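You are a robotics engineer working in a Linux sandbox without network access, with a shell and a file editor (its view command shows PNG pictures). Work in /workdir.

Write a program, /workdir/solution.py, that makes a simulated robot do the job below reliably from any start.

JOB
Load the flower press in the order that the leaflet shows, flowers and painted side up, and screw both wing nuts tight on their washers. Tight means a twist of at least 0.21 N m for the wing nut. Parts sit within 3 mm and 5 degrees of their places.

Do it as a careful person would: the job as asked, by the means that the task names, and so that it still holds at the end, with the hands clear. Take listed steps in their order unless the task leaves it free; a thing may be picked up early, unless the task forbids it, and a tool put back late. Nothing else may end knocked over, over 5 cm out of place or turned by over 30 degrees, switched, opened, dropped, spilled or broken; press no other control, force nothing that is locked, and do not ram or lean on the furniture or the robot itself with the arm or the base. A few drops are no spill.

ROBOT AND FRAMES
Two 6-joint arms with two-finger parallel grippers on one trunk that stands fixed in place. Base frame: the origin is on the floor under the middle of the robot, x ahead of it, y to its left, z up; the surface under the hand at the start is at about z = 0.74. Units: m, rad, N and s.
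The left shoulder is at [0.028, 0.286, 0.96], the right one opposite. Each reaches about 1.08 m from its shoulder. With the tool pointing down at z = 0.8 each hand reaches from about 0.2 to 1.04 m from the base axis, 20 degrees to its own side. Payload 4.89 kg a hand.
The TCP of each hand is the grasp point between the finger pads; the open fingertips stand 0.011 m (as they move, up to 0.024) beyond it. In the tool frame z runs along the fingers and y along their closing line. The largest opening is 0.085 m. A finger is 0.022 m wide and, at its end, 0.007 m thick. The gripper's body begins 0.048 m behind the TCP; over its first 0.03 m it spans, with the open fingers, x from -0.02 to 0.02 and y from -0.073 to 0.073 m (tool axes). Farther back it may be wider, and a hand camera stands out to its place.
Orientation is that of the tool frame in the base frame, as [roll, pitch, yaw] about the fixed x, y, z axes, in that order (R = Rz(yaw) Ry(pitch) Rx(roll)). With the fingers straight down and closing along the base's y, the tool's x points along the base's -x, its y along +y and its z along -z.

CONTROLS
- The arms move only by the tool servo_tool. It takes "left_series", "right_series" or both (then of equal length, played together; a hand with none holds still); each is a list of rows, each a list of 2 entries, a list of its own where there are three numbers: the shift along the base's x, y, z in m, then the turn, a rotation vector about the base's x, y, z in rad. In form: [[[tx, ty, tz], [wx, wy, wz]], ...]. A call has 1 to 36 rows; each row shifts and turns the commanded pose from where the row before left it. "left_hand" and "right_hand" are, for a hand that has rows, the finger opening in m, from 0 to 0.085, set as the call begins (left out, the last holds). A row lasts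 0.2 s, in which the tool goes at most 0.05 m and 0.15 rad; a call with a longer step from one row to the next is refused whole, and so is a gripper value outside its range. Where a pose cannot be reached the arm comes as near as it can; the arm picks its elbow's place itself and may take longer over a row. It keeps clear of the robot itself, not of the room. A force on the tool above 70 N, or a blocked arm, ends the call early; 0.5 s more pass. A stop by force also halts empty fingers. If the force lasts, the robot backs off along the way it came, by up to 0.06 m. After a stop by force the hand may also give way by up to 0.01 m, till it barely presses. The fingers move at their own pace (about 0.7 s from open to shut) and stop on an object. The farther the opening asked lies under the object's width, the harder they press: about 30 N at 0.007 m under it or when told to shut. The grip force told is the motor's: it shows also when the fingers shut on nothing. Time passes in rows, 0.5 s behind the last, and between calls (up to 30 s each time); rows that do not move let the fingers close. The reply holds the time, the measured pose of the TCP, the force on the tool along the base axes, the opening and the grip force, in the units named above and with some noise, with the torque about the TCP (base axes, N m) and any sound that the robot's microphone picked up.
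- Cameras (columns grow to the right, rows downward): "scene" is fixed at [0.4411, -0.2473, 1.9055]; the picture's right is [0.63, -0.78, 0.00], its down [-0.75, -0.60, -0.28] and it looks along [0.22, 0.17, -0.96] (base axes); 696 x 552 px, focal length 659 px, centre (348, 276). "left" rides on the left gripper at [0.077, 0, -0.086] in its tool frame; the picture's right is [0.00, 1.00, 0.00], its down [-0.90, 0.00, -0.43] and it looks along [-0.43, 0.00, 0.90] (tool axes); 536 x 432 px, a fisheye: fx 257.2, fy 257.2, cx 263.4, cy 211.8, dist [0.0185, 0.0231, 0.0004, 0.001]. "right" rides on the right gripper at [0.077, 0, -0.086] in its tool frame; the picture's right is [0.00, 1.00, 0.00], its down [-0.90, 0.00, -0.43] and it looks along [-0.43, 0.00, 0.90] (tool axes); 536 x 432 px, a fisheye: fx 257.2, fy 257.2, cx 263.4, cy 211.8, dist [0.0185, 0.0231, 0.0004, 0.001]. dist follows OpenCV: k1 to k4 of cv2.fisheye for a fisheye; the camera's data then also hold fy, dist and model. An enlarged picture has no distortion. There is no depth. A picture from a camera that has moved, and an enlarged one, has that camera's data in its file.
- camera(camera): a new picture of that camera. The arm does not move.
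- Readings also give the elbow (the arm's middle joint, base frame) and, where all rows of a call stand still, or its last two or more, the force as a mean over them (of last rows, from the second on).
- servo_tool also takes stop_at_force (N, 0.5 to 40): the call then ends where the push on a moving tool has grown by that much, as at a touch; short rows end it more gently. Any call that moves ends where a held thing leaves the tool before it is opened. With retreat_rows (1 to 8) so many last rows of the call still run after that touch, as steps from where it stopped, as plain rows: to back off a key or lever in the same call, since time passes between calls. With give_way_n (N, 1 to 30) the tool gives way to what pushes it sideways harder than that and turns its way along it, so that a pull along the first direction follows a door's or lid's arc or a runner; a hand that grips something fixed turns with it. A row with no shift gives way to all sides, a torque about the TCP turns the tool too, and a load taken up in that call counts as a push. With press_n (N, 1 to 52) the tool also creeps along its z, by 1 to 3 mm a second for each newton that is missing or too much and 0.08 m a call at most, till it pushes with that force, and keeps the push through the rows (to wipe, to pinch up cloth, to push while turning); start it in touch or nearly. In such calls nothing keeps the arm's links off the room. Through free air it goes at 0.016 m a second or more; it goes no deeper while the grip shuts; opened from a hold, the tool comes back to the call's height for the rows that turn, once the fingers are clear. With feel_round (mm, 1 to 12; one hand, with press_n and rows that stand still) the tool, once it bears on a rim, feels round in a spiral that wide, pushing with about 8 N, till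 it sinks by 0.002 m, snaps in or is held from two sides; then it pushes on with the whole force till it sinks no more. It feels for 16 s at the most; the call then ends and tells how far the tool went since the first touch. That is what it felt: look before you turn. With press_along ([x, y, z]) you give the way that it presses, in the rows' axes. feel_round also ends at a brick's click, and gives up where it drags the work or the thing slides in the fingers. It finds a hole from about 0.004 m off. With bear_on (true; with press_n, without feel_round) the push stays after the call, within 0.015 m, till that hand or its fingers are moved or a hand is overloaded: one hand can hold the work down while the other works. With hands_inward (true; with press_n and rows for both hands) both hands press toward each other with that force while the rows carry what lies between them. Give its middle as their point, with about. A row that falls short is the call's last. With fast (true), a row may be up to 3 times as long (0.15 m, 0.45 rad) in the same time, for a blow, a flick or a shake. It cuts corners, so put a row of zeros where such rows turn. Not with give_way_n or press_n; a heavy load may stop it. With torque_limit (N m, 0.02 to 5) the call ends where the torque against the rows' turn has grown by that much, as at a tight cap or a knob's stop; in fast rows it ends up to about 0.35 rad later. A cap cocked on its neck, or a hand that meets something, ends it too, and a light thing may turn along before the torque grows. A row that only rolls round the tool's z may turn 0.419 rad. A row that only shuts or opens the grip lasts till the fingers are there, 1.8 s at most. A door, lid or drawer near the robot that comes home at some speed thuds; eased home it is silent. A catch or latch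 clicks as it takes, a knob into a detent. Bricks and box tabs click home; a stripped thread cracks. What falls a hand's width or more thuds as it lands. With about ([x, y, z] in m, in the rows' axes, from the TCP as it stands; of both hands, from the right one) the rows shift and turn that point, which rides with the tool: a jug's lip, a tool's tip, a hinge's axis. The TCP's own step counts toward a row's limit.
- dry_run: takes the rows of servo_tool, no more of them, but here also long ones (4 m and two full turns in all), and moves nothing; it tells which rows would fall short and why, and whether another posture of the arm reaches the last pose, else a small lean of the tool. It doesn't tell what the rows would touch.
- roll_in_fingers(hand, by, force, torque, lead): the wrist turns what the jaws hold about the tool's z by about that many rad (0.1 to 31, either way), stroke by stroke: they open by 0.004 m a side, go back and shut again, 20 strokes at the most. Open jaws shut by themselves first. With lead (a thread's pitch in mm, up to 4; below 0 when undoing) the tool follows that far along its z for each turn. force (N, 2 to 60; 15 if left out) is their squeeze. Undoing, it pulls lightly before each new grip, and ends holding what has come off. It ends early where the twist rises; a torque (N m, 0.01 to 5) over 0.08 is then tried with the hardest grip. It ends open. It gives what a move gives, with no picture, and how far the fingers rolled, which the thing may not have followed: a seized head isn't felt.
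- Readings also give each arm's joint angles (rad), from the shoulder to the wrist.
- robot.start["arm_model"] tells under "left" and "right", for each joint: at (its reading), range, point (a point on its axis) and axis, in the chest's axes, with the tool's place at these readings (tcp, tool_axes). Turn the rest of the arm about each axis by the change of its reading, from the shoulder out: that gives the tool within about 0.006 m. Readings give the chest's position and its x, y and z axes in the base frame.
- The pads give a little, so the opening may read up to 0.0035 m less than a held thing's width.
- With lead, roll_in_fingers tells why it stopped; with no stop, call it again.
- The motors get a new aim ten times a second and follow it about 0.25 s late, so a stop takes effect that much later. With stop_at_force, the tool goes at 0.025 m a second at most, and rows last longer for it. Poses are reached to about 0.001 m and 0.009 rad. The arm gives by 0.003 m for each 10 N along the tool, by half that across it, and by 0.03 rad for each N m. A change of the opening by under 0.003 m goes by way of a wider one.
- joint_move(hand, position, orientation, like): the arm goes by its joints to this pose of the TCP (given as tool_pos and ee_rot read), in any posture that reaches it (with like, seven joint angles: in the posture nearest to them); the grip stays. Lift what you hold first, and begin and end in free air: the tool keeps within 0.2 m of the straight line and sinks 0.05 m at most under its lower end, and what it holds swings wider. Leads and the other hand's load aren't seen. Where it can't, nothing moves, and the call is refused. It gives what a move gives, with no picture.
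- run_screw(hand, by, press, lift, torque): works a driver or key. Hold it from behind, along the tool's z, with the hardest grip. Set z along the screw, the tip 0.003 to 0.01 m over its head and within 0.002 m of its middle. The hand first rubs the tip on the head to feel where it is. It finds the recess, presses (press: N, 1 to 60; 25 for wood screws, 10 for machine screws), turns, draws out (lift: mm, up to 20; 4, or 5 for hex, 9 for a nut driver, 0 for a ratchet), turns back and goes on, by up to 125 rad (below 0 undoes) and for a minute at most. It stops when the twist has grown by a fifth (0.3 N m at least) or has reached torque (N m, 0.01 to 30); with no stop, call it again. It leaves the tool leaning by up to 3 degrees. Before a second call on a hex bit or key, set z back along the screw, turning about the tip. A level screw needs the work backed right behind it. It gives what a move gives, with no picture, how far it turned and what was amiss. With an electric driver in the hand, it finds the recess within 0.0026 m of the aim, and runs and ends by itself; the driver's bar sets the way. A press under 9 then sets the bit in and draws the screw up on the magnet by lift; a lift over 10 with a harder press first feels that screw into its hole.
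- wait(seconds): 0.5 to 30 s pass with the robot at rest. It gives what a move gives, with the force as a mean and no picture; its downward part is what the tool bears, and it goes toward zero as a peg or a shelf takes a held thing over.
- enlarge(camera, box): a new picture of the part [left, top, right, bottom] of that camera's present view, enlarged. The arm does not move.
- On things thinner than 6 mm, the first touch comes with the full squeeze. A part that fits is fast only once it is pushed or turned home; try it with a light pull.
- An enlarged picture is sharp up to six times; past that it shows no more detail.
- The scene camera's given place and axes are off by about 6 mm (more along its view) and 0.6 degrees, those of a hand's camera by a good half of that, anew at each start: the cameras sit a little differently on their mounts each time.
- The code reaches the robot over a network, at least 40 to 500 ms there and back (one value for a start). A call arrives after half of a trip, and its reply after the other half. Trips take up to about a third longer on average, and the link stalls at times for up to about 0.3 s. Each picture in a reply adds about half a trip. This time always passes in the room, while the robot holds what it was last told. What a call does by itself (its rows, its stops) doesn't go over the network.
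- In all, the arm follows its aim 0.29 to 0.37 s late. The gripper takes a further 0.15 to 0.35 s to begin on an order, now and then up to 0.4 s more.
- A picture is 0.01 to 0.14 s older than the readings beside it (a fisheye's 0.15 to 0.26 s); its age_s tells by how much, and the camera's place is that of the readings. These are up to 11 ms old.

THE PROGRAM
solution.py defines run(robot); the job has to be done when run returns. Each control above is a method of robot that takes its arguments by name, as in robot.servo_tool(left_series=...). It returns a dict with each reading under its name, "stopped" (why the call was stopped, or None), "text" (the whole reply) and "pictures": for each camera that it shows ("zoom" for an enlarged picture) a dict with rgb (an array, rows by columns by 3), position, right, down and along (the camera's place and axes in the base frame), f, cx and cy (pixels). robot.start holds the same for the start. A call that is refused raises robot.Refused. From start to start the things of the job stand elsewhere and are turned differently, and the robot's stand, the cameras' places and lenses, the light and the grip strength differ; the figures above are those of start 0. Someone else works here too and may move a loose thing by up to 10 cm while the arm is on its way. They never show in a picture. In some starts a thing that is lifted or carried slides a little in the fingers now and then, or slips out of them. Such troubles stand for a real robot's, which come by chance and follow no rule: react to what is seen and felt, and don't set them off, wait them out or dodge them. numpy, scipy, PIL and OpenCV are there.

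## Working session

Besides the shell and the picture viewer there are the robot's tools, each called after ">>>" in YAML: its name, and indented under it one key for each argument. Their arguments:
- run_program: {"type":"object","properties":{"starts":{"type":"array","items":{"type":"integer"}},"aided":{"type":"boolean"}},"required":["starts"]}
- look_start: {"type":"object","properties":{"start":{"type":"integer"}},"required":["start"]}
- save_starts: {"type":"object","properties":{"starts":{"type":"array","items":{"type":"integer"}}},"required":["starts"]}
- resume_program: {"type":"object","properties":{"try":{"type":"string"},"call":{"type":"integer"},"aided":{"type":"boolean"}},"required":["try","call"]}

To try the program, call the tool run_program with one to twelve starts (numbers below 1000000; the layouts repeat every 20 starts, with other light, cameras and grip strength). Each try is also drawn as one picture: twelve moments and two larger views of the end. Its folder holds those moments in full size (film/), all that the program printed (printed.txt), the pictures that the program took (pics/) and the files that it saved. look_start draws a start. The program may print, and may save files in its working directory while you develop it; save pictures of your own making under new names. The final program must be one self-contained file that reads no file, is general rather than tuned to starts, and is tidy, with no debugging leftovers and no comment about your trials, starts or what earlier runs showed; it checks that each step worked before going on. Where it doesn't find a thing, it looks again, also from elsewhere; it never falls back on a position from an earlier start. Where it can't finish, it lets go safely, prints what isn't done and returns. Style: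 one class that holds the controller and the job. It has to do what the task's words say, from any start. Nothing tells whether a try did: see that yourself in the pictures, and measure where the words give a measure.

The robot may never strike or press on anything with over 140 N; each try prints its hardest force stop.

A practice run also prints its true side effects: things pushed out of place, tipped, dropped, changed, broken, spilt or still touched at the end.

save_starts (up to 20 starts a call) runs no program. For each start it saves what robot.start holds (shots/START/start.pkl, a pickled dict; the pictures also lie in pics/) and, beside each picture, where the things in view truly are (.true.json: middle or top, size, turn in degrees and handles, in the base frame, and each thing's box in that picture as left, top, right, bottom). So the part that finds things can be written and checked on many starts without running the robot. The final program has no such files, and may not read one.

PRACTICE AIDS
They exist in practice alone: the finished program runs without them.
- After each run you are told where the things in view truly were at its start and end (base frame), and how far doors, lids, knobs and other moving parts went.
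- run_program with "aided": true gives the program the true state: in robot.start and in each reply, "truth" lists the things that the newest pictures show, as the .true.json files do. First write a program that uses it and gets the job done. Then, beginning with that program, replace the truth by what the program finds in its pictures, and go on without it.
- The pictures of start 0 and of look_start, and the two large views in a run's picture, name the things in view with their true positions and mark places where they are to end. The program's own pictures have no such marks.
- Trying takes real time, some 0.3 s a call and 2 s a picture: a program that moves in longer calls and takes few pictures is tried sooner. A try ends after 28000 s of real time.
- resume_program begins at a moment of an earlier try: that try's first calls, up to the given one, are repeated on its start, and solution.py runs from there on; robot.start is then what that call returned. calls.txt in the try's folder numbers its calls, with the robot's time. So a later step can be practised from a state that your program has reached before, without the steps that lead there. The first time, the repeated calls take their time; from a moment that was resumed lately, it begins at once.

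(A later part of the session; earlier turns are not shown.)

```bash
cd /workdir; ls; ls dev; wc -l dev/main.py; cat dev/build.sh; cat dev/hooks.py
```

```text
__pycache__
dev
pics
runs
shots
solution.py
start0
R.pkl
__pycache__
base.py
build.sh
col.py
e1.py
e10.py
e11.py
e12.py
e13.py
e14.py
e2.py
e3.py
e4.py
e5.py
e6.py
e7.py
e8.py
e9.py
ed.py
hooks.py
index.pkl
lay.py
leaf.py
lg.sh
main.py
main_v1.py
main_v2.py
main_v3.py
main_v4.py
main_v5.py
main_v6.py
main_v7.py
main_v8.py
main_v9.py
mont.py
off.py
show.py
small.pkl
t1.py
t10.py
t11.py
t12.py
t13.py
t14.py
t15.py
t16.py
t17.py
t18.py
t19.py
t2.py
t20.py
t21.py
t22.py
t23.py
t24.py
t25.py
t26.py
t27.py
t28.py
t29.py
t3.py
t30.py
t31.py
t32.py
t33.py
t34.py
t35.py
t4.py
t5.py
t6.py
t7.py
t8.py
t9.py
v0.py
x.pkl
x1.py
x10.py
x11.py
x12.py
x13.py
x14.py
x2.py
x3.py
x4.py
x5.py
x6.py
x7.py
x8.py
x9.py
xb.pkl
1327 dev/main.py
#!/bin/bash
set -e; cd /workdir/dev; cat main.py hooks.py "$@" > ../solution.py; python3 -m py_compile ../solution.py; date


# ======================= development hooks =======================
import pickle as _pk, traceback as _tb, sys as _sys, os as _os
class _Count:
    def __init__(s, robot): s._r = robot; s.n = 0; s.start = robot.start; s.Refused = robot.Refused; s.truth = robot.start.get('truth'); s.t = robot.start['t']; s.log=None
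    def __getattr__(s, name):
        f = getattr(s._r, name)
        def g(**k):
            r = f(**k); s.n += 1
            if r.get('truth'): s.truth = r['truth']
            s.t = r.get('t', s.t)
            for l in r['text'].split('\n'):
                if s.log and ('sound' in l or 'heard' in l or 'short' in l or 'thud' in l or 'crack' in l or 'click' in l): s.log('TEXT', l)
            return r
        return g
class Dev(FlowerPress):
    def __init__(s, robot):
        s.logf = open('log.txt', 'w'); s.nv = 0
        super().__init__(_Count(robot)); s.robot.log = s.note
    def note(s, *w):
        print(f'[{s.robot.n} {s.robot.t:.0f}s v{s.nv}]', *w, file=s.logf, flush=True)
        if w[0] == 'STEP': s.checkpoint(str(s.robot.n))
    def as_view(s, picture):
        v = super().as_view(picture); s.nv += 1
        d = {k: x for k, x in v.items() if k not in ('image', 'smooth')}
        d.update(png=cv2.imencode('.png', picture['rgb'])[1], balance=s.balance[s.hand], hand=s.hand, truth=s.robot.truth, call=s.robot.n,
                 by=[f.name for f in _tb.extract_stack()[-6:-1]], base=s.base, stack=s.stack, held=s.held, mount=s.mount[s.hand])
        _pk.dump(d, open(f'v{s.nv:03d}.pkl', 'wb'))
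        return v
    def checkpoint(s, name):
        _pk.dump({k: v for k, v in s.__dict__.items() if k not in ('robot', 'logf', 'state', 'nv', 'steps') and not callable(v)}, open(f'ck_{name}.pkl', 'wb'))
START = int(_os.getcwd().split('start')[-1])
RESUME = {}
def script(d): d.do_job()
class _Resumed:
    def __init__(s, robot):
        s._r = robot; s.Refused = robot.Refused
        s.start = {**_pk.load(open(f'/workdir/shots/{START % 20}/start.pkl', 'rb')), **{k: v for k, v in robot.start.items() if k != 'pictures'}}
    def __getattr__(s, name): return getattr(s._r, name)
def truth(d, word, near=None):
    ts = [t for t in d.robot.truth or [] if word in t['name']]
    if near is not None: ts = sorted(ts, key=lambda t: np.linalg.norm(np.subtract(t['centre'][:2], near[:2])))[:1]
    return [(t['centre'], t['yaw'], t['tilt']) for t in ts]
def from_step(d, name):
    steps = list(d.steps()); i = [k for k, s in enumerate(steps) if s[0].startswith(name)][0]
    d.steps = lambda: steps[i:]
    d.do_job()
def run(robot):
    np.set_printoptions(suppress=True, linewidth=200, legacy='1.25')
    d = Dev(_Resumed(robot) if START in RESUME else robot)
    if START in RESUME: d.__dict__.update(_pk.load(open('/workdir/runs/%s/ck_%s.pkl' % RESUME[START], 'rb')))
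    try:
        script(d)
    except Exception:
        d.note(_tb.format_exc()); print('EXC', _tb.format_exc()[-300:])
    d.checkpoint('end')
```

```bash
cd /workdir; sed -n 1,520p dev/main.py
```

```text
"""Load the flower press in the leaflet's order and screw both wing nuts tight."""
import time
from collections import namedtuple
from contextlib import suppress
from itertools import islice, product

import cv2
import numpy as np
from scipy.spatial.transform import Rotation

# Steps 2 to 9 of the leaflet, from the bottom up; washers and wing nuts follow.
LAYERS = ("spacer", "flower blotter", "pink blotter", "spacer",
          "flower blotter", "pink blotter", "spacer", "top board")

# The kit's measures (m). A thing's pose is that of its top face, a nut's that of its hub's top.
TABLE_Z = 0.74
BASE_SIZE = (0.190, 0.090)
BASE_Z = TABLE_Z + 0.016
BASE_BEVEL = 0.0006
BOLT_X = 0.070
BOLT_LENGTH = 0.0445
BOLT_TIP_RADIUS = 0.002
SHEET_SIZE = (0.168, 0.054)
SHEET_HOLE_RADIUS = 0.00375
WASHER_RADIUS = 0.00895
HUB_RADIUS = 0.00646
BORE_RADIUS = 0.00336
NUT_SIZE = (0.031, 0.003)
WING_WIDTH = 0.0028
WING_SPAN = 0.032
FALLEN = 2.06
WING_CORNERS = ((0.0155, 0.001), (0.0161, 0.00725), (0.0138, 0.00935), (0.0103, 0.0094))
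THICKNESS = {"spacer": 0.004, "flower blotter": 0.002, "pink blotter": 0.002, "top board": 0.009,
             "washer": 0.0016, "wing nut": 0.008}
TRAY_REST_Z = TABLE_Z + 0.0215
LOOSE_Z = TABLE_Z + 0.013

WOOD_EDGE = np.array([1.0, 0.0, -1.0])

# Screwing: the twist aimed at (N m), the push that keeps the base from turning along (N), the headings
# between which the wrist strokes, and the openings at which the fingers drive the wings and pass round them.
TWIST = 0.36
HOLD_DOWN = 22
STROKE_START, STROKE_END = 1.75, -1.65
SLOT, ROUND_WINGS = 0.0045, 0.044

SIDE = {"left": 1, "right": -1}
REACH = 0.895
FARTHEST = 0.86
TRAVEL_Z = 0.845
CLEAR = 0.7
ARM_GIVE = 0.0003
FINGER_WIDTH = 0.022
STILL = [[0.0, 0.0, 0.0], [0.0, 0.0, 0.0]]
FINGERS_DOWN = np.diag([-1.0, 1, -1, 1])
FIXED = 1e-6
ALL_YAWS = np.radians(np.arange(-90, 90, 3))

Edges = namedtuple("Edges", "points part pixels across found")


class Setback(Exception):
    """A step did not go as it should and has to be started afresh."""


# ---------------------------------------------------------------- geometry

def frame(position=(0, 0, 0), yaw=0.0):
    return nudge(np.r_[position, 0, 0, yaw])


def nudge(step):
    """The pose given by a shift and a rotation vector."""
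    pose = np.eye(4)
    pose[:3, :3] = cv2.Rodrigues(np.array(step[3:6], float))[0]
    pose[:3, 3] = step[:3]
    return pose


def tipping(roll=0.0, pitch=0.0):
    return nudge((0, 0, 0, roll, pitch, 0))


def tool_frame(position, yaw=0.0):
    """Fingers down, closing across the heading yaw, the camera behind them."""
    return frame(position, yaw) @ FINGERS_DOWN


def eye_over(point, tool_z, yaw=0.0):
    """The tool pose at that height that puts the camera straight over a point."""
    return tool_frame((point[0] + 0.077 * np.cos(yaw), point[1] + 0.077 * np.sin(yaw), tool_z), yaw)


def step_between(start, end):
    """Shift and rotation vector, in base axes, that lead from one pose to another."""
    turn = Rotation.from_matrix(end[:3, :3] @ start[:3, :3].T).as_rotvec()
    return np.r_[end[:3, 3] - start[:3, 3], turn]


def shifted(pose, shift):
    return frame(shift) @ pose


def at_height(pose, z):
    return shifted(pose, (0, 0, z - pose[2, 3]))


def apply(pose, points):
    return np.asarray(points) @ pose[:3, :3].T + pose[:3, 3]


def inverse(pose):
    return np.linalg.inv(pose)


def distance(one, other):
    return np.linalg.norm(one[:3, 3] - other[:3, 3])


def yaw_of(pose):
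    return np.arctan2(pose[1, 0], pose[0, 0])


def heading_of(tool):
    return yaw_of(-tool)


def tilt_of(pose):
    return np.arccos(min(1.0, abs(pose[2, 2])))


def facing(pose, yaw):
    """A symmetric thing's pose, turned half round if it then points nearer to yaw."""
    return pose if np.cos(yaw_of(pose) - yaw) >= 0 else pose @ frame(yaw=np.pi)


def fingertip(opening):
    """How far the fingertips stand beyond the TCP."""
    return np.interp(opening, [0.018, 0.032, 0.054, 0.068, 0.085], [0.0243, 0.0232, 0.0201, 0.0166, 0.011])


def rows_through(poses, pace):
    """Rows that lead from pose to pose in straight lines, by at most pace (m) each."""
    rows = []
    for start, end in zip(poses, poses[1:]):
        step = step_between(start, end)
        count = int(np.ceil(max(1, np.linalg.norm(step[:3]) / pace, np.linalg.norm(step[3:]) / 0.14)))
        rows += [(step / count).reshape(2, 3).tolist()] * count
    return rows


def rising_row(rise):
    return [[[0.0, 0.0, float(rise)], [0.0, 0.0, 0.0]]]


def rolling_rows(angle, pace):
    count = int(np.ceil(max(1, abs(angle) / pace)))
    return [[[0.0, 0.0, 0.0], [0.0, 0.0, float(angle / count)]]] * count


# ---------------------------------------------------------------- pictures

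def project(view, points, camera=None):
    """Pixels at which a view shows points of the base frame."""
    camera = view["camera"] if camera is None else camera
    x, y, z = np.moveaxis((np.asarray(points) - camera[:3, 3]) @ camera[:3, :3], -1, 0)
    if view["dist"] is None:
        scale = 1 / np.maximum(z, 1e-6)
    else:
        radius = np.hypot(x, y)
        angle = np.arctan2(radius, z)
        scale = angle * np.polyval(np.r_[view["dist"][::-1], 1], angle ** 2) / np.maximum(radius, 1e-12)
    return np.stack([x * scale, y * scale], -1) * view["focal"] + view["centre"]


def sample(image, pixels):
    pixels = np.asarray(pixels, np.float32)
    return cv2.remap(image, pixels[..., 0], pixels[..., 1], cv2.INTER_LINEAR)


def covered(view, pose, size=SHEET_SIZE):
    """The view with one more rectangle that hides what lies behind it."""
    return dict(view, covers=view["covers"] + [(pose, size)])


def in_sight(view, points, margin=3):
    """Which points lie in the picture, behind neither the gripper nor a cover."""
    pixels = project(view, points)
    height, width = view["image"].shape[:2]
    clear = np.all((pixels > margin) & (pixels < np.array([width, height]) - 1 - margin), -1)
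    if view["dist"] is not None:
        clear &= np.linalg.norm(pixels - view["centre"], axis=-1) < 0.535 * width
    to_tool = inverse(view["tool"])
    eye = apply(to_tool, view["camera"][:3, 3])
    ray = apply(to_tool, points) - eye
    spare = 0.55 / view["focal"][0]
    for x in (0.011 + spare, 0.0, -0.011 - spare):
        share = (x - eye[0]) / np.minimum(ray[..., 0], -1e-9)
        y, z = np.abs(eye[1] + share * ray[..., 1]), eye[2] + share * ray[..., 2]
        finger = (z < fingertip(view["opening"]) + spare) & (y > view["opening"] / 2 - spare) & (y < 0.08)
        clear &= ~((share < 1) & (finger | (z < -0.052)))
    for pose, size in view["covers"]:
        eye = apply(inverse(pose), view["camera"][:3, 3])
        ray = apply(inverse(pose), points) - eye
        hit = eye[:2] - ray[..., :2] * (eye[2] / np.minimum(ray[..., 2:], -1e-9))
        clear &= np.any(np.abs(hit) > np.array(size) / 2 + 0.0008, -1)
    return clear


def tones(rgb):
    """Lightness, redness and yellowness of each pixel; the grey table has none of the last two."""
    logs = np.log(rgb + 6)
    return logs.mean(-1), logs[..., 0] - logs[..., 1], logs[..., 1] - logs[..., 2]


def grey_gains(rgb):
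    """The gains that make a picture's table a mid grey: the commonest hue, cooler ones preferred to wood."""
    height, width = rgb.shape[:2]
    part = rgb[:height * 3 // 5, width // 5:-width // 5].astype(np.float32)
    light, red, yellow = tones(part)
    bright = light > 4.3
    hues = np.linspace(-0.3, 0.3, 61)
    counts = np.histogram2d(red[bright], yellow[bright], [np.r_[hues - 0.005, 0.305]] * 2)[0]
    counts = cv2.GaussianBlur(counts, (0, 0), 1.5) * np.exp(-(hues[:, None] + hues) / 0.2)
    row, column = np.unravel_index(counts.argmax(), counts.shape)
    grey = bright & (np.hypot(red - hues[row], yellow - hues[column]) < 0.06)
    return (145 / np.median(part[grey], axis=0)).astype(np.float32)


def exposure(rgb):
    """How much brighter than usual the grey in a picture is."""
    light, red, yellow = tones(rgb[::3, ::3])
    grey = (np.abs(red) < 0.1) & (np.abs(yellow) < 0.1) & (light > 4.4)
    return np.exp(np.median(light[grey])) / 156 if grey.mean() > 0.1 else 1.0


def likeness(rgb, kind):
    """How much each pixel looks like the top of that kind of thing, from 0 to 1."""
    light, red, yellow = tones(rgb)
    if kind == "spacer":
        return np.exp(-(red - 0.31) ** 2 / (2 * 0.07 ** 2) - (yellow - 0.36) ** 2 / (2 * 0.13 ** 2))
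    if kind == "pink blotter":
        return np.clip((red - 0.08) / 0.08, 0, 1) * np.clip((0.05 - yellow) / 0.08, 0, 1) * (yellow > -0.35)
    if kind == "base":
        return np.clip((red - 0.1) / 0.1, 0, 1) * np.clip((yellow - 0.08) / 0.1, 0, 1)
    if kind == "top board":
        return np.clip(-7.4 * red - 0.4, 0, 1) * (yellow > 0.05)
    if kind == "wing nut":
        return np.clip((yellow - 0.6 * np.abs(red)) / 0.5, 0, 1) * (red > -0.05) * (light > 3.3)
    grey = np.exp(-(red ** 2 + yellow ** 2) / (2 * 0.1 ** 2))
    if kind == "flower blotter":
        petal = ((yellow < -0.25) | (yellow > 0.8)) & (light > 4)
        return np.maximum(grey * np.clip((light - 4.9) / 0.35, 0, 1), petal)
    return grey


def plan_view(view, near, reach, pixel):
    """A level square round near, as if seen from straight above: its places, their colours and which of them show."""
    half = round(reach / pixel)
    steps = np.arange(-half, half + 1) * pixel
    places = np.stack(np.broadcast_arrays(steps[None, :], steps[:, None], 0.0), -1) + near
    rgb = sample(view["image"], project(view, places))
    return places, rgb, in_sight(view, places) & (rgb.max(-1) > 30)


def peaks(scores, yaws, places, radius, size, least):
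    """The poses and scores of a plan view's best places within a radius, each clear of those before it."""
    middle = places[len(places) // 2, len(places) // 2]
    scores[(np.linalg.norm(places - middle, axis=-1) > radius) | (places[..., 0] > FARTHEST)] = 0
    while scores.max() > least:
        _, peak, _, (column, row) = cv2.minMaxLoc(scores)
        pose = frame(places[row, column], yaws[row, column])
        yield pose, peak
        scores[np.all(np.abs(apply(inverse(pose), places)[..., :2]) < np.add(size, 0.01) * 0.7, -1)] = 0


def find_rings(view, kind, near, radius, pixel, least):
    """Washers or nuts round near, by their round rim and bore and by their colour, the clearest first."""
    def mean(layer, weights, phases=1):
        return cv2.filter2D(layer.astype(np.float32), -1, (weights * phases / weights.sum()).astype(np.float32))

    rim, faint, telling = (WASHER_RADIUS, 0.03, 0.3) if kind == "washer" else (HUB_RADIUS, 0.08, 1.0)
    places, rgb, seen = plan_view(view, near, radius + 0.02, pixel)
    logs = np.log(rgb + 20)
    slopes = (cv2.Sobel(logs, -1, 1, 0) + 1j * cv2.Sobel(logs, -1, 0, 1)) / (8000 * pixel)
    lines = seen * (slopes ** 2).sum(-1) / ((np.abs(slopes) ** 2).sum(-1) + faint ** 2)
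    steps = np.arange(-round(0.02 / pixel), round(0.02 / pixel) + 1) * pixel
    out, angle = np.hypot(steps[None, :], steps[:, None]), np.arctan2(steps[:, None], steps[None, :])
    colour = telling * np.where(seen, likeness(rgb, kind), 1)
    scores = mean(colour, out < rim) - mean(colour, (out > rim + 0.003) & (out < 0.02))
    for share, edge, blur in ((0.65, rim, 0.0012), (0.35, BORE_RADIUS, 0.0008)):
        ring = np.exp(-0.5 * ((out - edge) / blur) ** 2)
        scores += share * (mean(lines.real, ring, np.cos(2 * angle)) + mean(lines.imag, ring, np.sin(2 * angle)))
    return peaks(scores * (mean(seen, out < rim + 0.003) > 0.8), 0 * scores, places, radius, (0.018, 0.018), least)


def find_rectangles(view, kind, size, near, radius, yaws, pixel, least):
    """Level rectangles round near that stand out in their kind's colour, the clearest first.

    Of the base only the margin counts that the stack leaves free, and it has the table round it.
    """
    def box_sum(layers, size):
        box = tuple(2 * round(side / pixel / 2 - 0.5) + 1 for side in size)
        return cv2.boxFilter(layers, -1, box, normalize=False), np.prod(box)

    places, rgb, seen = plan_view(view, near, radius + 0.6 * size[0] + 0.01, pixel)
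    half = len(places) // 2
    inside = likeness(rgb, kind)
    around = 1 - likeness(rgb, "table") if kind == "base" else inside
    layers = np.dstack([inside * seen, seen, around * seen]).astype(np.float32)
    best, best_yaw = np.zeros(seen.shape, np.float32), np.zeros(seen.shape)
    for yaw in yaws:
        turn = cv2.getRotationMatrix2D((half, half), np.degrees(yaw), 1)
        turned = cv2.warpAffine(layers, turn, seen.shape)
        inner, inner_area = box_sum(turned, size)
        ring, ring_area = box_sum(turned, np.add(size, 0.016))
        ring, ring_area = ring - inner, ring_area - inner_area
        if kind == "base":
            stack, stack_area = box_sum(turned, SHEET_SIZE)
            inner, inner_area = inner - stack, inner_area - stack_area
        contrast = (inner[..., 0] / np.maximum(inner[..., 1], 0.8 * inner_area)
                    - ring[..., 2] / np.maximum(ring[..., 1], 1)) * (ring[..., 1] > 0.5 * ring_area)
        contrast = cv2.warpAffine(contrast.astype(np.float32), turn, seen.shape,
                                  flags=cv2.INTER_LINEAR | cv2.WARP_INVERSE_MAP)
        best_yaw[contrast > best] = yaw
        best = np.maximum(best, contrast)
    return peaks(best, best_yaw, places, radius, size, least)


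# ---------------------------------------------------------------- outlines
# An outline is a list of parts for a given eye; a part holds points with their
# outward and lengthwise directions.

def rectangle_sides(size, z=0.0):
    sides = []
    for sign in (-1, 1):
        sides.append([(x, sign * size[1] / 2, z, 0, sign, 0, 1, 0, 0)
                      for x in np.linspace(-1, 1, 41) * (size[0] / 2 - 0.006)])
        sides.append([(sign * size[0] / 2, y, z, sign, 0, 0, 0, 1, 0)
                      for y in np.linspace(-1, 1, 21) * (size[1] / 2 - 0.006)])
    return [np.reshape(side, (-1, 3, 3)) for side in sides]


def circle(radius, count, centre=(0, 0, 0), hole=False):
    angle = (np.arange(count) + 0.5) * 2 * np.pi / count
    out = np.c_[np.cos(angle), np.sin(angle), 0 * angle]
    return np.stack([centre + radius * out, -out if hole else out, np.cross([0, 0, 1], out)], 1)


def faces(part, eye):
    """Where the wall under an edge is turned to the eye."""
    return np.sum((eye - part[:, 0]) * part[:, 1], -1) > 0


def base_outline(eye):
    return [side[~faces(side, eye)] for side in rectangle_sides(np.array(BASE_SIZE) - BASE_BEVEL, -BASE_BEVEL)]


def sheet_outline(kind):
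    """Sides and holes. A blotter's wall has the colour of its top, so there the lower edge shows."""
    def outline(eye):
        parts = rectangle_sides(SHEET_SIZE) + [circle(SHEET_HOLE_RADIUS, 16, (x, 0, 0), hole=True)
                                               for x in (-BOLT_X, BOLT_X)]
        for part in parts:
            part[faces(part, eye), 0, 2] = -THICKNESS[kind] * ("blotter" in kind)
        return parts
    return outline


def bolt_outline(eye):
    return np.split(circle(BOLT_TIP_RADIUS, 32), 4)


def washer_outline(eye):
    parts = []
    for top in (circle(WASHER_RADIUS, 64), circle(BORE_RADIUS, 32, hole=True)):
        top[faces(top, eye), 0, 2] = -THICKNESS["washer"]
        parts += [top[top[:, 0, 0] < 0], top[top[:, 0, 0] > 0]]
    return parts


def nut_outline(eye):
    """From above: the hub's rim to both sides of the wings, the bore and the wings' flanks."""
    rim = circle(HUB_RADIUS, 48)
    flanks = [(end * x, side * WING_WIDTH / 2, 0.007, 0, side, 0, 1, 0, 0)
              for end, side, x in product((-1, 1), (-1, 1), np.linspace(0.009, 0.0145, 5))]
    return [rim[rim[:, 0, 1] > 0.0025], rim[rim[:, 0, 1] < -0.0025],
            circle(BORE_RADIUS, 24, hole=True), np.reshape(flanks, (-1, 3, 3))]


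def held_nut_outline(eye):
    """What shows between shut fingers: the corners of both wings and the hub's foot."""
    def corners(end, chosen):
        return np.reshape([(end * x, y, z, end, 0, 0, 0, 1, 0)
                           for x, z in chosen for y in (-0.0005, 0, 0.0005)], (-1, 3, 3))
    foot = circle(HUB_RADIUS, 64, (0, 0, -THICKNESS["wing nut"]))
    return [corners(-1, WING_CORNERS[:3]), corners(1, WING_CORNERS[2:]),
            foot[(foot[:, 0, 0] < -0.003) & (np.abs(foot[:, 0, 1]) > 0.0022)]]


# ---------------------------------------------------------------- edge fitting

def find_edges(view, outline, pose, reach, falling=None):
    """Look across an outline for the picture's edges, reach pixels to either side.

    With falling, only edges count where that mix of colours drops outward.
    Returns None if too little of the outline is in sight.
    """
    parts = outline(apply(inverse(pose), view["camera"][:3, 3]))
    edge, part = np.concatenate(parts), np.repeat(np.arange(len(parts)), [len(part) for part in parts])
    shown = in_sight(view, apply(pose, edge[:, 0]), reach + 3)
    edge, part = edge[shown], part[shown]
    if len(edge) < 12:
        return None
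    pixels = project(view, apply(pose, edge[:, 0]))
    outward, along = (project(view, apply(pose, edge[:, 0] + 1e-4 * edge[:, k])) - pixels for k in (1, 2))
    along /= np.linalg.norm(along, axis=1, keepdims=True)
    across = along[:, ::-1] * [1, -1]
    across *= np.where(np.sum(across * outward, 1, keepdims=True) < 0, -1, 1)
    steps = np.arange(-reach - 1.5, reach + 1.6, 0.5)
    lines = pixels[:, None] + across[:, None] * steps[:, None]
    profile = sum(sample(view["smooth"], lines + k * along[:, None]) for k in (-1.2, 0, 1.2)) / 3
    slope, steps = profile[:, 4:] - profile[:, :-4], steps[3:-3]
    strength = np.linalg.norm(slope, axis=2) if falling is None else np.maximum(-slope @ falling, 0)
    before, here, after = strength[:, :-2], strength[:, 1:-1], strength[:, 2:]
    merit = np.sqrt(here) * (here >= before) * (here > after) * np.exp(-0.5 * (steps / reach) ** 2)
    pick = np.arange(len(edge)), np.argmax(merit, 1)
    bend = np.minimum(before[pick] - 2 * here[pick] + after[pick], -1e-6)
    offset = steps[pick[1]] + 0.25 * (before[pick] - after[pick]) / bend
    return Edges(edge[:, 0], part, pixels + across * offset[:, None], across, (merit[pick] > 0) & (here[pick] > 6))


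def edge_misses(view, edges, pose, camera=None):
    """How many pixels the outline at a pose lies beside each edge that was found."""
    beside = project(view, apply(pose, edges.points), camera) - edges.pixels
    return np.sum(beside * edges.across, 1)[edges.found]


def robust_solve(misses, spread, scale, start=0.0):
    """The step that makes misses small, outliers aside, each part kept to about its spread."""
    spread = np.asarray(spread, float)
    step = start / spread
    for _ in range(5):
        miss = misses(step * spread)
        slopes = np.stack([(misses((step + 1e-3 * unit) * spread) - miss) / 1e-3
                           for unit in np.eye(len(step))], 1)
        weighted = slopes.T / (scale ** 2 + miss ** 2)
        step -= np.linalg.solve(weighted @ slopes + np.eye(len(step)), weighted @ miss + step)
    return step * spread


def fit_outline(view, outline, start, spread, reaches, falling=None, parts=3):
    """Move a pose till its outline lies on the picture's edges.

    Returns the pose and its support: the mean share that lies on edges, over the parts in sight,
    of which there should be at least so many.
    """
    pose, step = start, np.zeros(6)
    for reach in reaches:
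        edges = find_edges(view, outline, pose, reach, falling)
        if edges is None or edges.found.sum() < 12:
            return start, 0.0
        step = robust_solve(lambda step: edge_misses(view, edges, start @ nudge(step)), spread, reach / 5, step)
        pose = start @ nudge(step)
    on_edge = np.abs(edge_misses(view, edges, pose)) < (0.7 if view["dist"] is not None else 1.2)
    counts = np.bincount(edges.part)
    shares = np.bincount(edges.part[edges.found], on_edge, len(counts))[counts >= 6] / counts[counts >= 6]
    return pose, shares.sum() / max(len(shares), parts)


def best_fit(view, outline, starts, spread, reaches, parts=3):
    """The best supported of the fits from several starts; a later one has to be clearly better."""
    best = (starts[0], 0.0)
    for start in starts:
        fit = fit_outline(view, outline, start, spread, reaches, parts=parts)
        if fit[1] > best[1] + 0.06:
            best = fit
        if best[1] > 0.82:
            break
    return best


def face_colour(view, kind, sheet):
    """How much a sheet's face, along both its sides, has the colour of its kind."""
    face = apply(sheet, [(x, y, 0) for x in np.linspace(-0.06, 0.06, 25) for y in (-0.022, -0.017, 0.017, 0.022)])
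    return likeness(sample(view["image"], project(view, face)[None]), kind).mean()


def tipped(view, pose):
    """Poses of a sheet that look much like this level one: lower or higher, and aslant."""
    ray = pose[:3, 3] - view["camera"][:3, 3]
    slants = product((0, -0.3, 0.3, -0.65, 0.65), (0, -0.12, 0.12, -0.28, 0.28), (0, -0.008, -0.018, 0.012, 0.025))
    return [shifted(pose, ray * rise / ray[2]) @ tipping(roll, pitch) for roll, pitch, rise in slants]


def fit_sheet(view, kind, rough):
    """A sheet's pose and support, from a level guess. One that lies aslant or partly hidden takes a wider search."""
    outline, spread = sheet_outline(kind), [0.004, 0.004, 0.008, 0.06, 0.05, 0.04]
    starts = [pose for y in (0, -0.011, 0.011) for pose in tipped(view, rough @ frame((0, y, 0)))]
    sheet, support = best_fit(view, outline, starts, spread, (7, 5, 3, 2), 5)
    if support < 0.82:
        starts = [sheet] + tipped(view, frame(sheet[:3, 3], yaw_of(sheet)))
        return best_fit(view, outline, starts, spread, (4, 3, 2), 5)
    return sheet, support


def fallen_nut(view, rough):
    """The pose of a nut that lies on its side, from how its brass is spread; None if there is no such patch."""
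    places, rgb, _ = plan_view(view, rough[:3, 3], 0.026, 0.0005)
    count, patches, stats, _ = cv2.connectedComponentsWithStats((likeness(rgb, "wing nut") > 0.6).astype(np.uint8))
    if count < 2:
        return None
    brass = places[patches == 1 + stats[1:, cv2.CC_STAT_AREA].argmax()]
    wings = np.linalg.svd(brass - brass.mean(0), full_matrices=False)[2][0]
    pose = frame(brass.mean(0), np.arctan2(wings[1], wings[0]))
    x, y, _ = apply(inverse(pose), brass).T
    foot = y[np.abs(x) < 0.006].mean()
    if not (0.027 < np.ptp(x) < 0.037 and 600 < len(brass) < 1800 and abs(foot) > 0.001):
        return None
    return pose @ frame(yaw=np.pi * (foot < 0)) @ tipping(FALLEN)
```

```bash
cd /workdir; sed -n 520,930p dev/main.py
```

```text
    return pose @ frame(yaw=np.pi * (foot < 0)) @ tipping(FALLEN)


def slid(pose, shifts, sinks, pitches):
    """Poses that a held thing may have slid to, the nearest first."""
    slides = sorted(product(shifts, sinks, pitches), key=lambda s: abs(s[0]) + abs(s[1]) + 0.03 * abs(s[2]))
    return [pose @ nudge((x, 0, -z, 0, pitch, 0)) for x, z, pitch in slides]


class FlowerPress:
    """The controller and the job. One hand works at a time while the other waits aside."""

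    def __init__(self, robot):
        self.robot = robot
        self.state = robot.start
        self.hand = "left"
        self.mount = {hand: np.eye(4) for hand in SIDE}
        self.balance = {hand: grey_gains(robot.start["pictures"][hand]["rgb"]) for hand in SIDE}
        self.base = None
        self.layers = []
        self.stack = 0.0
        self.held = None
        self.source = None
        self.trail = np.empty((0, 2))
        self.spoilt = []
        self.missed = None
        self.right_edge = 0.0
        self.far_edge = 0.0

    def note(self, *words):
        pass

    # ------------------------------------------------------------ moving

    def reading(self, name):
        return self.state[f"{self.hand}_{name}"]

    def tool(self):
        pose = frame(self.reading("tool_pos"))
        pose[:3, :3] = Rotation.from_euler("xyz", self.reading("ee_rot")).as_matrix()
        return pose

    def from_shoulder(self, pose, hand):
        """The level way from an arm's first axis to a pose."""
        axis = np.add(self.robot.start["arm_model"][hand]["point"][0], self.robot.start["chest position"])
        return pose[:2, 3] - axis[:2]

    def stretch(self, pose, hand):
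        return np.linalg.norm(self.from_shoulder(pose, hand))

    def wall_lean(self, pose):
        """The lean that keeps the forearm off the wall, where the tool goes farther to the right than the sheets lay."""
        return tipping(-np.clip(5 * (self.right_edge - pose[1, 3]), 0, 0.45))

    def servo(self, rows, grip=None, **options):
        """Play rows; returns why they were stopped, or None."""
        if grip is not None:
            options[self.hand + "_hand"] = float(grip)
        for first in range(0, len(rows), 36):
            self.state = self.robot.servo_tool(**{self.hand + "_series": rows[first:first + 36]}, **options)
            if self.state["stopped"]:
                self.note("stopped:", self.state["stopped"][:90], self.reading("tool_pos"))
                break
        if self.held is not None and "left the tool" in (self.state["stopped"] or ""):
            self.lose_hold()
        return self.state["stopped"]

    def move(self, *poses, pace=0.04, grip=None):
        """Go through free air in straight lines."""
        stopped = self.servo(rows_through([self.tool(), *poses], pace) + [STILL], grip)
        if stopped or distance(self.tool(), poses[-1]) > 0.012:
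            raise Setback(stopped or "a pose is out of reach")

    def travel(self, pose, grip=None):
        """Go to a pose by way of a height at which nothing stands in the way."""
        if self.tool()[2, 3] < TRAVEL_Z - 0.008:
            self.move(at_height(self.tool(), TRAVEL_Z), pace=0.025)
        here, high = self.tool(), at_height(pose, max(TRAVEL_Z, pose[2, 3]))
        route = [high, pose] if pose[2, 3] < TRAVEL_Z else [pose]
        if abs(heading_of(here) - heading_of(pose)) > 2.5:
            route.insert(0, tool_frame((here[:3, 3] + high[:3, 3]) / 2, (heading_of(here) + heading_of(pose)) / 2))
        self.move(*route, grip=grip)

    def carry(self, place):
        """Lift the held thing, gently at first, and take it to a place, with the fingertips above the bolts."""
        thing, goal = self.tool() @ self.held, place @ inverse(self.held)
        clear = BASE_Z + BOLT_LENGTH + fingertip(self.reading("width")) + 0.005 + 0.04 * tilt_of(goal)
        place = shifted(place, (0, 0, max(0, clear - goal[2, 3])))
        free = at_height(thing, np.clip(place[2, 3], thing[2, 3], thing[2, 3] + 0.012))
        high = at_height(thing, max(thing[2, 3], place[2, 3] + 0.06 * tilt_of(thing)))
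        half = frame((high[:3, 3] + place[:3, 3]) / 2, (yaw_of(high) + yaw_of(place)) / 2)
        route = [pose @ inverse(self.held) for pose in (thing, free, high, half, place)]
        if self.servo(rows_through(route[:2], 0.006) + rows_through(route[1:], 0.04) + [STILL]):
            raise Setback(self.state["stopped"])

    def advance(self, pose, pace, force):
        """Go straight to a pose or to a touch; returns how far above the pose the tool stays."""
        self.servo(rows_through([self.tool(), pose], pace), stop_at_force=force)
        return self.tool()[2, 3] - pose[2, 3]

    def lower(self, z, pace, force):
        return self.advance(at_height(self.tool(), z), pace, force)

    def settle(self, pose, within, lever=0.0):
        """Correct the aim till the measured tool stands at the pose; lever is the held thing's half length."""
        for attempt in range(8):
            miss = step_between(self.tool(), pose)
            off = np.linalg.norm(miss[:2]) + lever * abs(miss[5])
            arrived = off < within * (1 + attempt / 6) and abs(miss[2]) < 0.0015
            if arrived or np.linalg.norm(self.reading("wrist_force")) > 4:
                break
            share = 1.0 if np.linalg.norm(miss[:3]) > 0.003 else 0.8
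            if self.servo(rows_through([np.eye(4), nudge(share * miss)], 0.02)):
                raise Setback(self.state["stopped"])
        self.note("settled", attempt, np.round(miss * 1000, 1))

    def reach_down(self, pose, clear, opening):
        """Feel down the tool's axis to a pose, taking aim so far before it; returns how far above it the tool stays."""
        above = pose @ frame((0, 0, -clear))
        self.travel(at_height(above, max(TRAVEL_Z, above[2, 3])), opening)
        if self.advance(above, 0.005, 4) < 0.003:
            self.settle(above, 0.0008, 0.04)
            self.advance(pose, 0.003, 3)
        return self.tool()[2, 3] - pose[2, 3]

    def grip(self, opening):
        self.servo([STILL], opening)

    def park(self):
        self.travel(tool_frame((0.46, SIDE[self.hand] * 0.44, 1.0)))

    def use(self, hand):
        if hand != self.hand:
            self.park()
            self.hand = hand

    # ------------------------------------------------------------ looking

    def as_view(self, picture):
        given = np.eye(4)
        given[:3] = np.c_[picture["right"], picture["down"], picture["along"], picture["position"]]
        image = picture["rgb"].astype(np.float32) * self.balance[self.hand]
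        fisheye = picture.get("model") == "fisheye"
        if fisheye:
            image /= exposure(image)
        return {"image": image, "smooth": cv2.GaussianBlur(image, (0, 0), 0.7),
                "given": given, "camera": given @ self.mount[self.hand],
                "focal": np.array([picture["f"], picture.get("fy", picture["f"])]),
                "centre": np.array([picture["cx"], picture["cy"]]) - 0.5,
                "dist": np.array(picture["dist"]) if fisheye else None,
                "tool": self.tool(), "opening": self.reading("width"), "covers": []}

    def look(self):
        time.sleep(0.2)
        self.state = {**self.state, **self.robot.camera(camera=self.hand)}
        return self.as_view(self.state["pictures"][self.hand])

    def look_from(self, pose):
        """A view from a pose, or from as near to it as the arm reaches; an empty hand opens wide."""
        way = self.from_shoulder(pose, self.hand)
        beyond = max(0, np.linalg.norm(way) - REACH + 0.3 * (pose[2, 3] - TRAVEL_Z))
        self.travel(shifted(pose, np.r_[-beyond * way / np.linalg.norm(way), 0]), 0.085 if self.held is None else None)
        return self.look()

    def look_closely(self, view, point, half=45):
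        """An enlarged picture of a point that the view shows."""
        height, width = view["image"].shape[:2]
        x, y = np.clip(project(view, point), half, [width - half, height - half]).astype(int).tolist()
        reply = self.robot.enlarge(camera=self.hand, box=[x - half, y - half, x + half, y + half])
        return self.as_view(reply["pictures"]["zoom"])

    # ------------------------------------------------------------ the base

    def top(self, above=0.0):
        """The pose of the stack's top face, or of a place above it."""
        return self.base @ frame((0, 0, self.stack + above))

    def bolt(self, end):
        return self.base @ frame((end * BOLT_X, 0, BOLT_LENGTH))

    def fit_base(self, view, pose, sides, sink=FIXED, reaches=(10, 6, 3, 2)):
        """The base's pose near a guess, or None unless so many of its sides show there."""
        view = covered(view, pose @ frame((0, 0, self.stack)))
        pose, support = fit_outline(view, base_outline, pose, [0.004, 0.004, sink, FIXED, FIXED, 0.04],
                                    reaches, WOOD_EDGE, sides)
        self.note("base", np.round(pose[:3, 3], 4), round(yaw_of(pose), 4), "support", round(support, 2), sides)
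        return pose if support > 0.7 else None

    def base_guesses(self, view, near, radius, yaws, least):
        """Rough poses of the base with their contrasts: by the layer that tops it, then by its own wood."""
        tops = [(kind, SHEET_SIZE, BASE_Z + self.stack) for kind in self.layers[-1:]]
        for kind, size, z in tops + [("base", BASE_SIZE, BASE_Z)]:
            found = find_rectangles(view, kind, size, np.r_[near, z], radius, yaws, 0.002, least)
            yield from ((at_height(pose, BASE_Z), contrast) for pose, contrast in islice(found, 2))

    def spot_base(self, view, rough, sides):
        """The base's pose within a few centimetres of a rough one, or None."""
        yaws = yaw_of(rough) + np.radians(np.arange(-16, 17, 2))
        for pose, _ in self.base_guesses(view, rough[:2, 3], 0.03, yaws, 0.3):
            pose = self.fit_base(view, pose, sides, 0.005)
            if pose is not None:
                return pose
        return None

    def look_over(self, base, x):
        """A view from straight above a point of the base's middle line, the base across the picture."""
        heading = yaw_of(facing(base @ frame(yaw=np.pi / 2), 0.6 * SIDE[self.hand]))
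        return self.look_from(eye_over(apply(base, (x, 0, 0)), TRAVEL_Z + 0.005, heading))

    def search_base(self):
        """Look over the table for the base and make sure of both its ends from close by."""
        spots = [(0.63, 0.0), (0.47, 0.0), (0.72, 0.0), (0.62, 0.14), (0.62, -0.14), (0.45, 0.14), (0.45, -0.14)]
        if self.base is not None:
            spots.sort(key=lambda spot: np.linalg.norm(self.base[:2, 3] - spot))
        for spot in spots:
            view = self.look_from(eye_over(spot, 1.0))
            for pose, contrast in self.base_guesses(view, spot, 0.28, ALL_YAWS, 0.45):
                self.note("base contrast", np.round(pose[:2, 3], 3), round(contrast, 2))
                if self.base is not None and distance(pose, self.base) > 0.14:
                    continue
                pose = facing(pose, 0.0 if self.base is None else yaw_of(self.base))
                pose = self.spot_base(self.look_over(pose, -BOLT_X), pose, 3)
                if pose is not None and self.fit_base(self.look_over(pose, BOLT_X), pose, 3, 0.005) is not None:
                    self.base = at_height(pose, BASE_Z)
                    return
        raise Setback("the press base is not in sight")

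    def calibrate(self, hand):
        """Find how a hand's camera sits on its mount, from views of the base from several sides."""
        self.use(hand)
        self.search_base()
        sightings = []
        for yaw, back, tool_z in ((1.45, 0.03, 0.85), (0.7, 0.05, 0.94), (0.0, 0.05, 0.87),
                                  (-0.7, 0.0, 0.93), (-1.45, 0.02, 0.85)):
            view = self.look_from(eye_over(self.base[:3, 3], tool_z, yaw * SIDE[hand]) @ frame((back, 0, 0)))
            pose = self.spot_base(view, self.base, 2)
            if pose is None:
                raise Setback("the press base has moved")
            sightings.append((view, find_edges(view, base_outline, pose, 2, WOOD_EDGE)))

        def misses(step):
            base = self.base @ frame(step[6:9], step[9])
            return np.concatenate([edge_misses(view, edges, base, view["given"] @ nudge(step))
                                   for view, edges in sightings])

        spread = [0.005] * 3 + [0.007] * 3 + [0.01, 0.01, 0.00005, 0.05]
        step = np.zeros(len(spread))
        for scale in (10, 2, 0.5, 0.3):
            step = robust_solve(misses, spread, scale, step)
        self.note("calibration", self.hand, np.round(step * 1000, 2), "median miss", np.median(np.abs(misses(step))), np.mean(np.abs(misses(step)) < 0.6))
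        if np.mean(np.abs(misses(step)) < 0.6) < 0.85:
            raise Setback("the views of the press base do not agree")
        self.mount[hand] = nudge(step)
        self.base = self.base @ frame((step[6], step[7], 0), step[9])

    def inspect(self, x):
        """Measure the base from above a point of it, searching for it if it has moved; returns the view."""
        for _ in range(3):
            view = self.look_over(self.base, x)
            pose = self.fit_base(view, self.base, 3)
            if pose is not None:
                self.base = pose
                return view
            pose = self.spot_base(view, self.base, 3)
            if pose is None:
                self.search_base()
            else:
                self.base = at_height(pose, BASE_Z)
        raise Setback("the press base cannot be measured")

    def measure_bolt(self, end):
        view = self.inspect(end * BOLT_X)
        rough = self.bolt(end)
        starts = [shifted(rough, (x, y, 0)) for x, y in product((0, -0.0012, 0.0012), repeat=2)]
        tip, support = best_fit(self.look_closely(view, rough[:3, 3]), bolt_outline, starts,
                                [0.001, 0.001, FIXED, FIXED, FIXED, FIXED], (8, 5, 3), 4)
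        self.note("bolt", np.round(tip[:3, 3], 4), np.round((tip - rough)[:3, 3] * 1000, 2), "support", round(support, 2))
        return (tip if support > 0.7 else rough)[:3, 3]

    # ------------------------------------------------------------ finding loose things

    def spot(self, view, kind, near, radius):
        """Rough poses and scores of loose things of a kind round the point near, the likeliest first."""
        close = radius < 0.1
        if kind in LAYERS:
            found = find_rectangles(view, kind, SHEET_SIZE, near, radius, ALL_YAWS, 0.002, 0.3 if close else 0.4)
        else:
            rings = find_rings(view, kind, near, radius, 0.0005 if close else 0.001, 0.4 if kind == "washer" else 0.5)
            found = ((self.grounded(view, kind, pose), score) for pose, score in rings)
            found = ((pose, score) for pose, score in found if not self.on_bolt(pose))
        found = list(islice(((pose, score) for pose, score in found if score > CLEAR or self.among_things(pose, kind)), 4))
        self.note(kind, [(np.round(p[:3, 3], 3).tolist(), round(yaw_of(p), 2), round(c, 2)) for p, c in found])
        return found

    def among_things(self, pose, kind):
        """Whether a place lies about where the sheets lay, and so neither on the leaflet nor at the wall."""
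        x, y = pose[:2, 3]
        return not self.layers or x < self.far_edge + 0.12 and (kind in LAYERS or y > self.right_edge - 0.05)

    def grounded(self, view, kind, pose):
        """A washer's or a nut's rough pose, moved along the line of sight onto the press or down to the table."""
        ray = pose[:3, 3] - view["camera"][:3, 3]
        for z, size in ((BASE_Z + self.stack, SHEET_SIZE), (BASE_Z, BASE_SIZE)):
            moved = shifted(pose, ray * (z + THICKNESS[kind] - pose[2, 3]) / ray[2])
            if np.all(np.abs((inverse(self.base) @ moved)[:2, 3]) < np.array(size) / 2):
                return moved
        return shifted(pose, ray * (LOOSE_Z - pose[2, 3]) / ray[2])

    def find(self, kind, hands):
        """Look over the table, first where a part was lost; the hand that finds one stays in use.

        A washer or a nut that shows only faintly, and not along the way of a lost one, is left to a second round.
        """
        level = TRAY_REST_Z + THICKNESS[kind] if kind in LAYERS else LOOSE_Z
        spots = [(hand, (x, SIDE[hand] * y), 1.0, 0.36, least) for least in (CLEAR * (kind not in LAYERS), 0)
                 for x, y in ((0.57, 0.30), (0.68, 0.26), (0.43, 0.24), (0.55, 0.06)) for hand in hands]
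        trail, self.trail = self.trail, np.empty((0, 2))
        if len(trail):
            spots.insert(0, (self.hand, trail.mean(0), 0.98, 0.26, spots[0][-1]))
        for hand, (x, y), tool_z, radius, least in spots:
            self.use(hand)
            found = self.spot(self.look_from(eye_over((x, y), tool_z)), kind, np.array([x + 0.03, y, level]), radius)
            found = [(rough, score + np.any(np.linalg.norm(trail - rough[:2, 3], axis=1) < 0.04)) for rough, score in found]
            for rough, score in sorted(found, key=lambda guess: -guess[1]):
                if score > least and self.stretch(rough, hand) < REACH + 0.02:
                    thing = self.measure_sheet(kind, rough) if kind in LAYERS else self.measure_small(kind, rough)
                    if thing is not None:
                        return thing
        raise Setback(f"no {kind} is in sight")

    def on_bolt(self, pose):
        return any(np.linalg.norm((pose - self.bolt(end))[:2, 3]) < 0.011 for end in (-1, 1))

    def measure_sheet(self, kind, rough):
        """A sheet from straight above, level or aslant; None if it does not show there."""
        for _ in range(3):
            rough = facing(rough, 0.0)
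            view = self.look_from(tool_frame(np.r_[rough[:2, 3], TRAVEL_Z], yaw_of(rough)))
            found = self.spot(view, kind, rough[:3, 3], 0.04)
            if not found:
                return None
            before, rough = rough, facing(found[0][0], yaw_of(rough))
            if distance(before, rough) < 0.015:
                break
        sheet, support = fit_sheet(view, kind, rough)
        self.note("sheet", np.round(sheet[:3, 3], 4), round(yaw_of(sheet), 3), "tilt", np.round(sheet[2, :2], 3), "support", round(support, 2), "colour", round(face_colour(view, kind, sheet), 2))
        if support < 0.68 or face_colour(view, kind, sheet) < 0.3:
            return None
        return sheet if tilt_of(sheet) > 0.06 else frame(sheet[:3, 3], yaw_of(sheet))

    def measure_small(self, kind, rough):
        """A washer or a wing nut from straight above, the hand clear of leaflet and wall; None if it does not show."""
        for _ in range(3):
            x, y = rough[:2, 3]
            heading = 1.5 if y < self.right_edge + 0.09 else 1.5 * SIDE[self.hand] * (x > 0.6)
            pose, eye = eye_over((x, y), TRAVEL_Z, heading), frame((x, y, TRAVEL_Z + 0.086))
            view = self.look_from(eye @ self.wall_lean(pose) @ inverse(eye) @ pose)
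            found = self.spot(view, kind, rough[:3, 3], 0.03)
            if not found:
                return None
            before, rough = rough, found[0][0]
            if distance(before, rough) < 0.012:
                break
        view = self.look_closely(view, rough[:3, 3])
        thing = self.fit_small(view, kind, rough)
        return fallen_nut(view, rough) if thing is None and kind == "wing nut" else thing

    def fit_small(self, view, kind, rough):
        """A washer or a standing nut at about a rough pose, from an enlarged picture; or None."""
        outline, turn = washer_outline, FIXED
        if kind == "wing nut":
            outline, turn = nut_outline, 0.1
            for wings, _ in islice(find_rectangles(view, kind, NUT_SIZE, rough[:3, 3], 0.002, ALL_YAWS, 0.0004, 0.0), 1):
                rough = frame(rough[:3, 3], yaw_of(wings))
        ray = rough[:3, 3] - view["camera"][:3, 3]
        shifts = sorted(product((0, -0.0015, 0.0015), repeat=2), key=np.linalg.norm)
        starts = [shifted(rough, (x, y, 0) + ray * rise / ray[2]) for x, y in shifts for rise in (0, 0.01, -0.01)]
        pose, support = best_fit(view, outline, starts, [0.003, 0.003, 0.01, FIXED, FIXED, turn], (14, 8, 4, 2), 4)
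        self.note("small", kind, np.round(pose[:3, 3], 4), round(yaw_of(pose), 3), "support", round(support, 2))
        return pose if support > 0.62 and abs(pose[2, 3] - rough[2, 3]) < 0.022 else None

    # ------------------------------------------------------------ holding

    def take(self, thing, width, opening, depth, least, along=0.0, lean=np.eye(4)):
        """Grip a thing across its width; returns False if the fingers cannot get down beside it.

        The fingertips go depth below its top face, or at least least where they meet something. Square on, they
        would ride over a thin edge that lies on a surface, so there the hand tips and bites with their corners.
        """
        upright = frame(apply(thing, (along, 0, 0))) @ lean @ frame(yaw=yaw_of(thing))
        low, high = np.sort(apply(inverse(upright) @ thing, [(along, -width / 2, 0), (along, width / 2, 0)])[:, 2])
        tips, squeeze = tool_frame((0, 0, fingertip(opening))), 0.008
        depth -= self.reach_down(upright @ frame((0, 0, low - depth)) @ tips, high - low + max(depth, 0.008) + 0.004, opening)
        self.note("take depth", round(depth, 4), "along", along, "lean", round(tilt_of(lean), 2))
        if depth < least:
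            return False
        if depth < 0.0045 and width > WING_WIDTH:
            tips, squeeze = tipping(pitch=-0.35) @ shifted(tips, (FINGER_WIDTH / 2 - 0.0015, 0, 0)), 0.005
            self.move(shifted(self.tool(), (0, 0, 0.012)), pace=0.02)
            short = self.reach_down(upright @ frame((0, 0, low - depth - 0.003)) @ tips, high - low + 0.013, opening)
            self.note("tipped: short", round(short, 4))
        self.clasp(thing, width, squeeze)
        return True

    def clasp(self, thing, width, squeeze):
        """Shut the fingers on a thing, to so much under its width."""
        self.grip(max(width - squeeze, 0))
        self.source = self.tool()
        self.held = inverse(self.source) @ thing
        self.held[1, 3] = 0
        self.note("grip", self.reading("width"), self.reading("grasp_force"), self.reading("wrist_force"), np.round(self.held[:3, 3] * 1000, 2))
```

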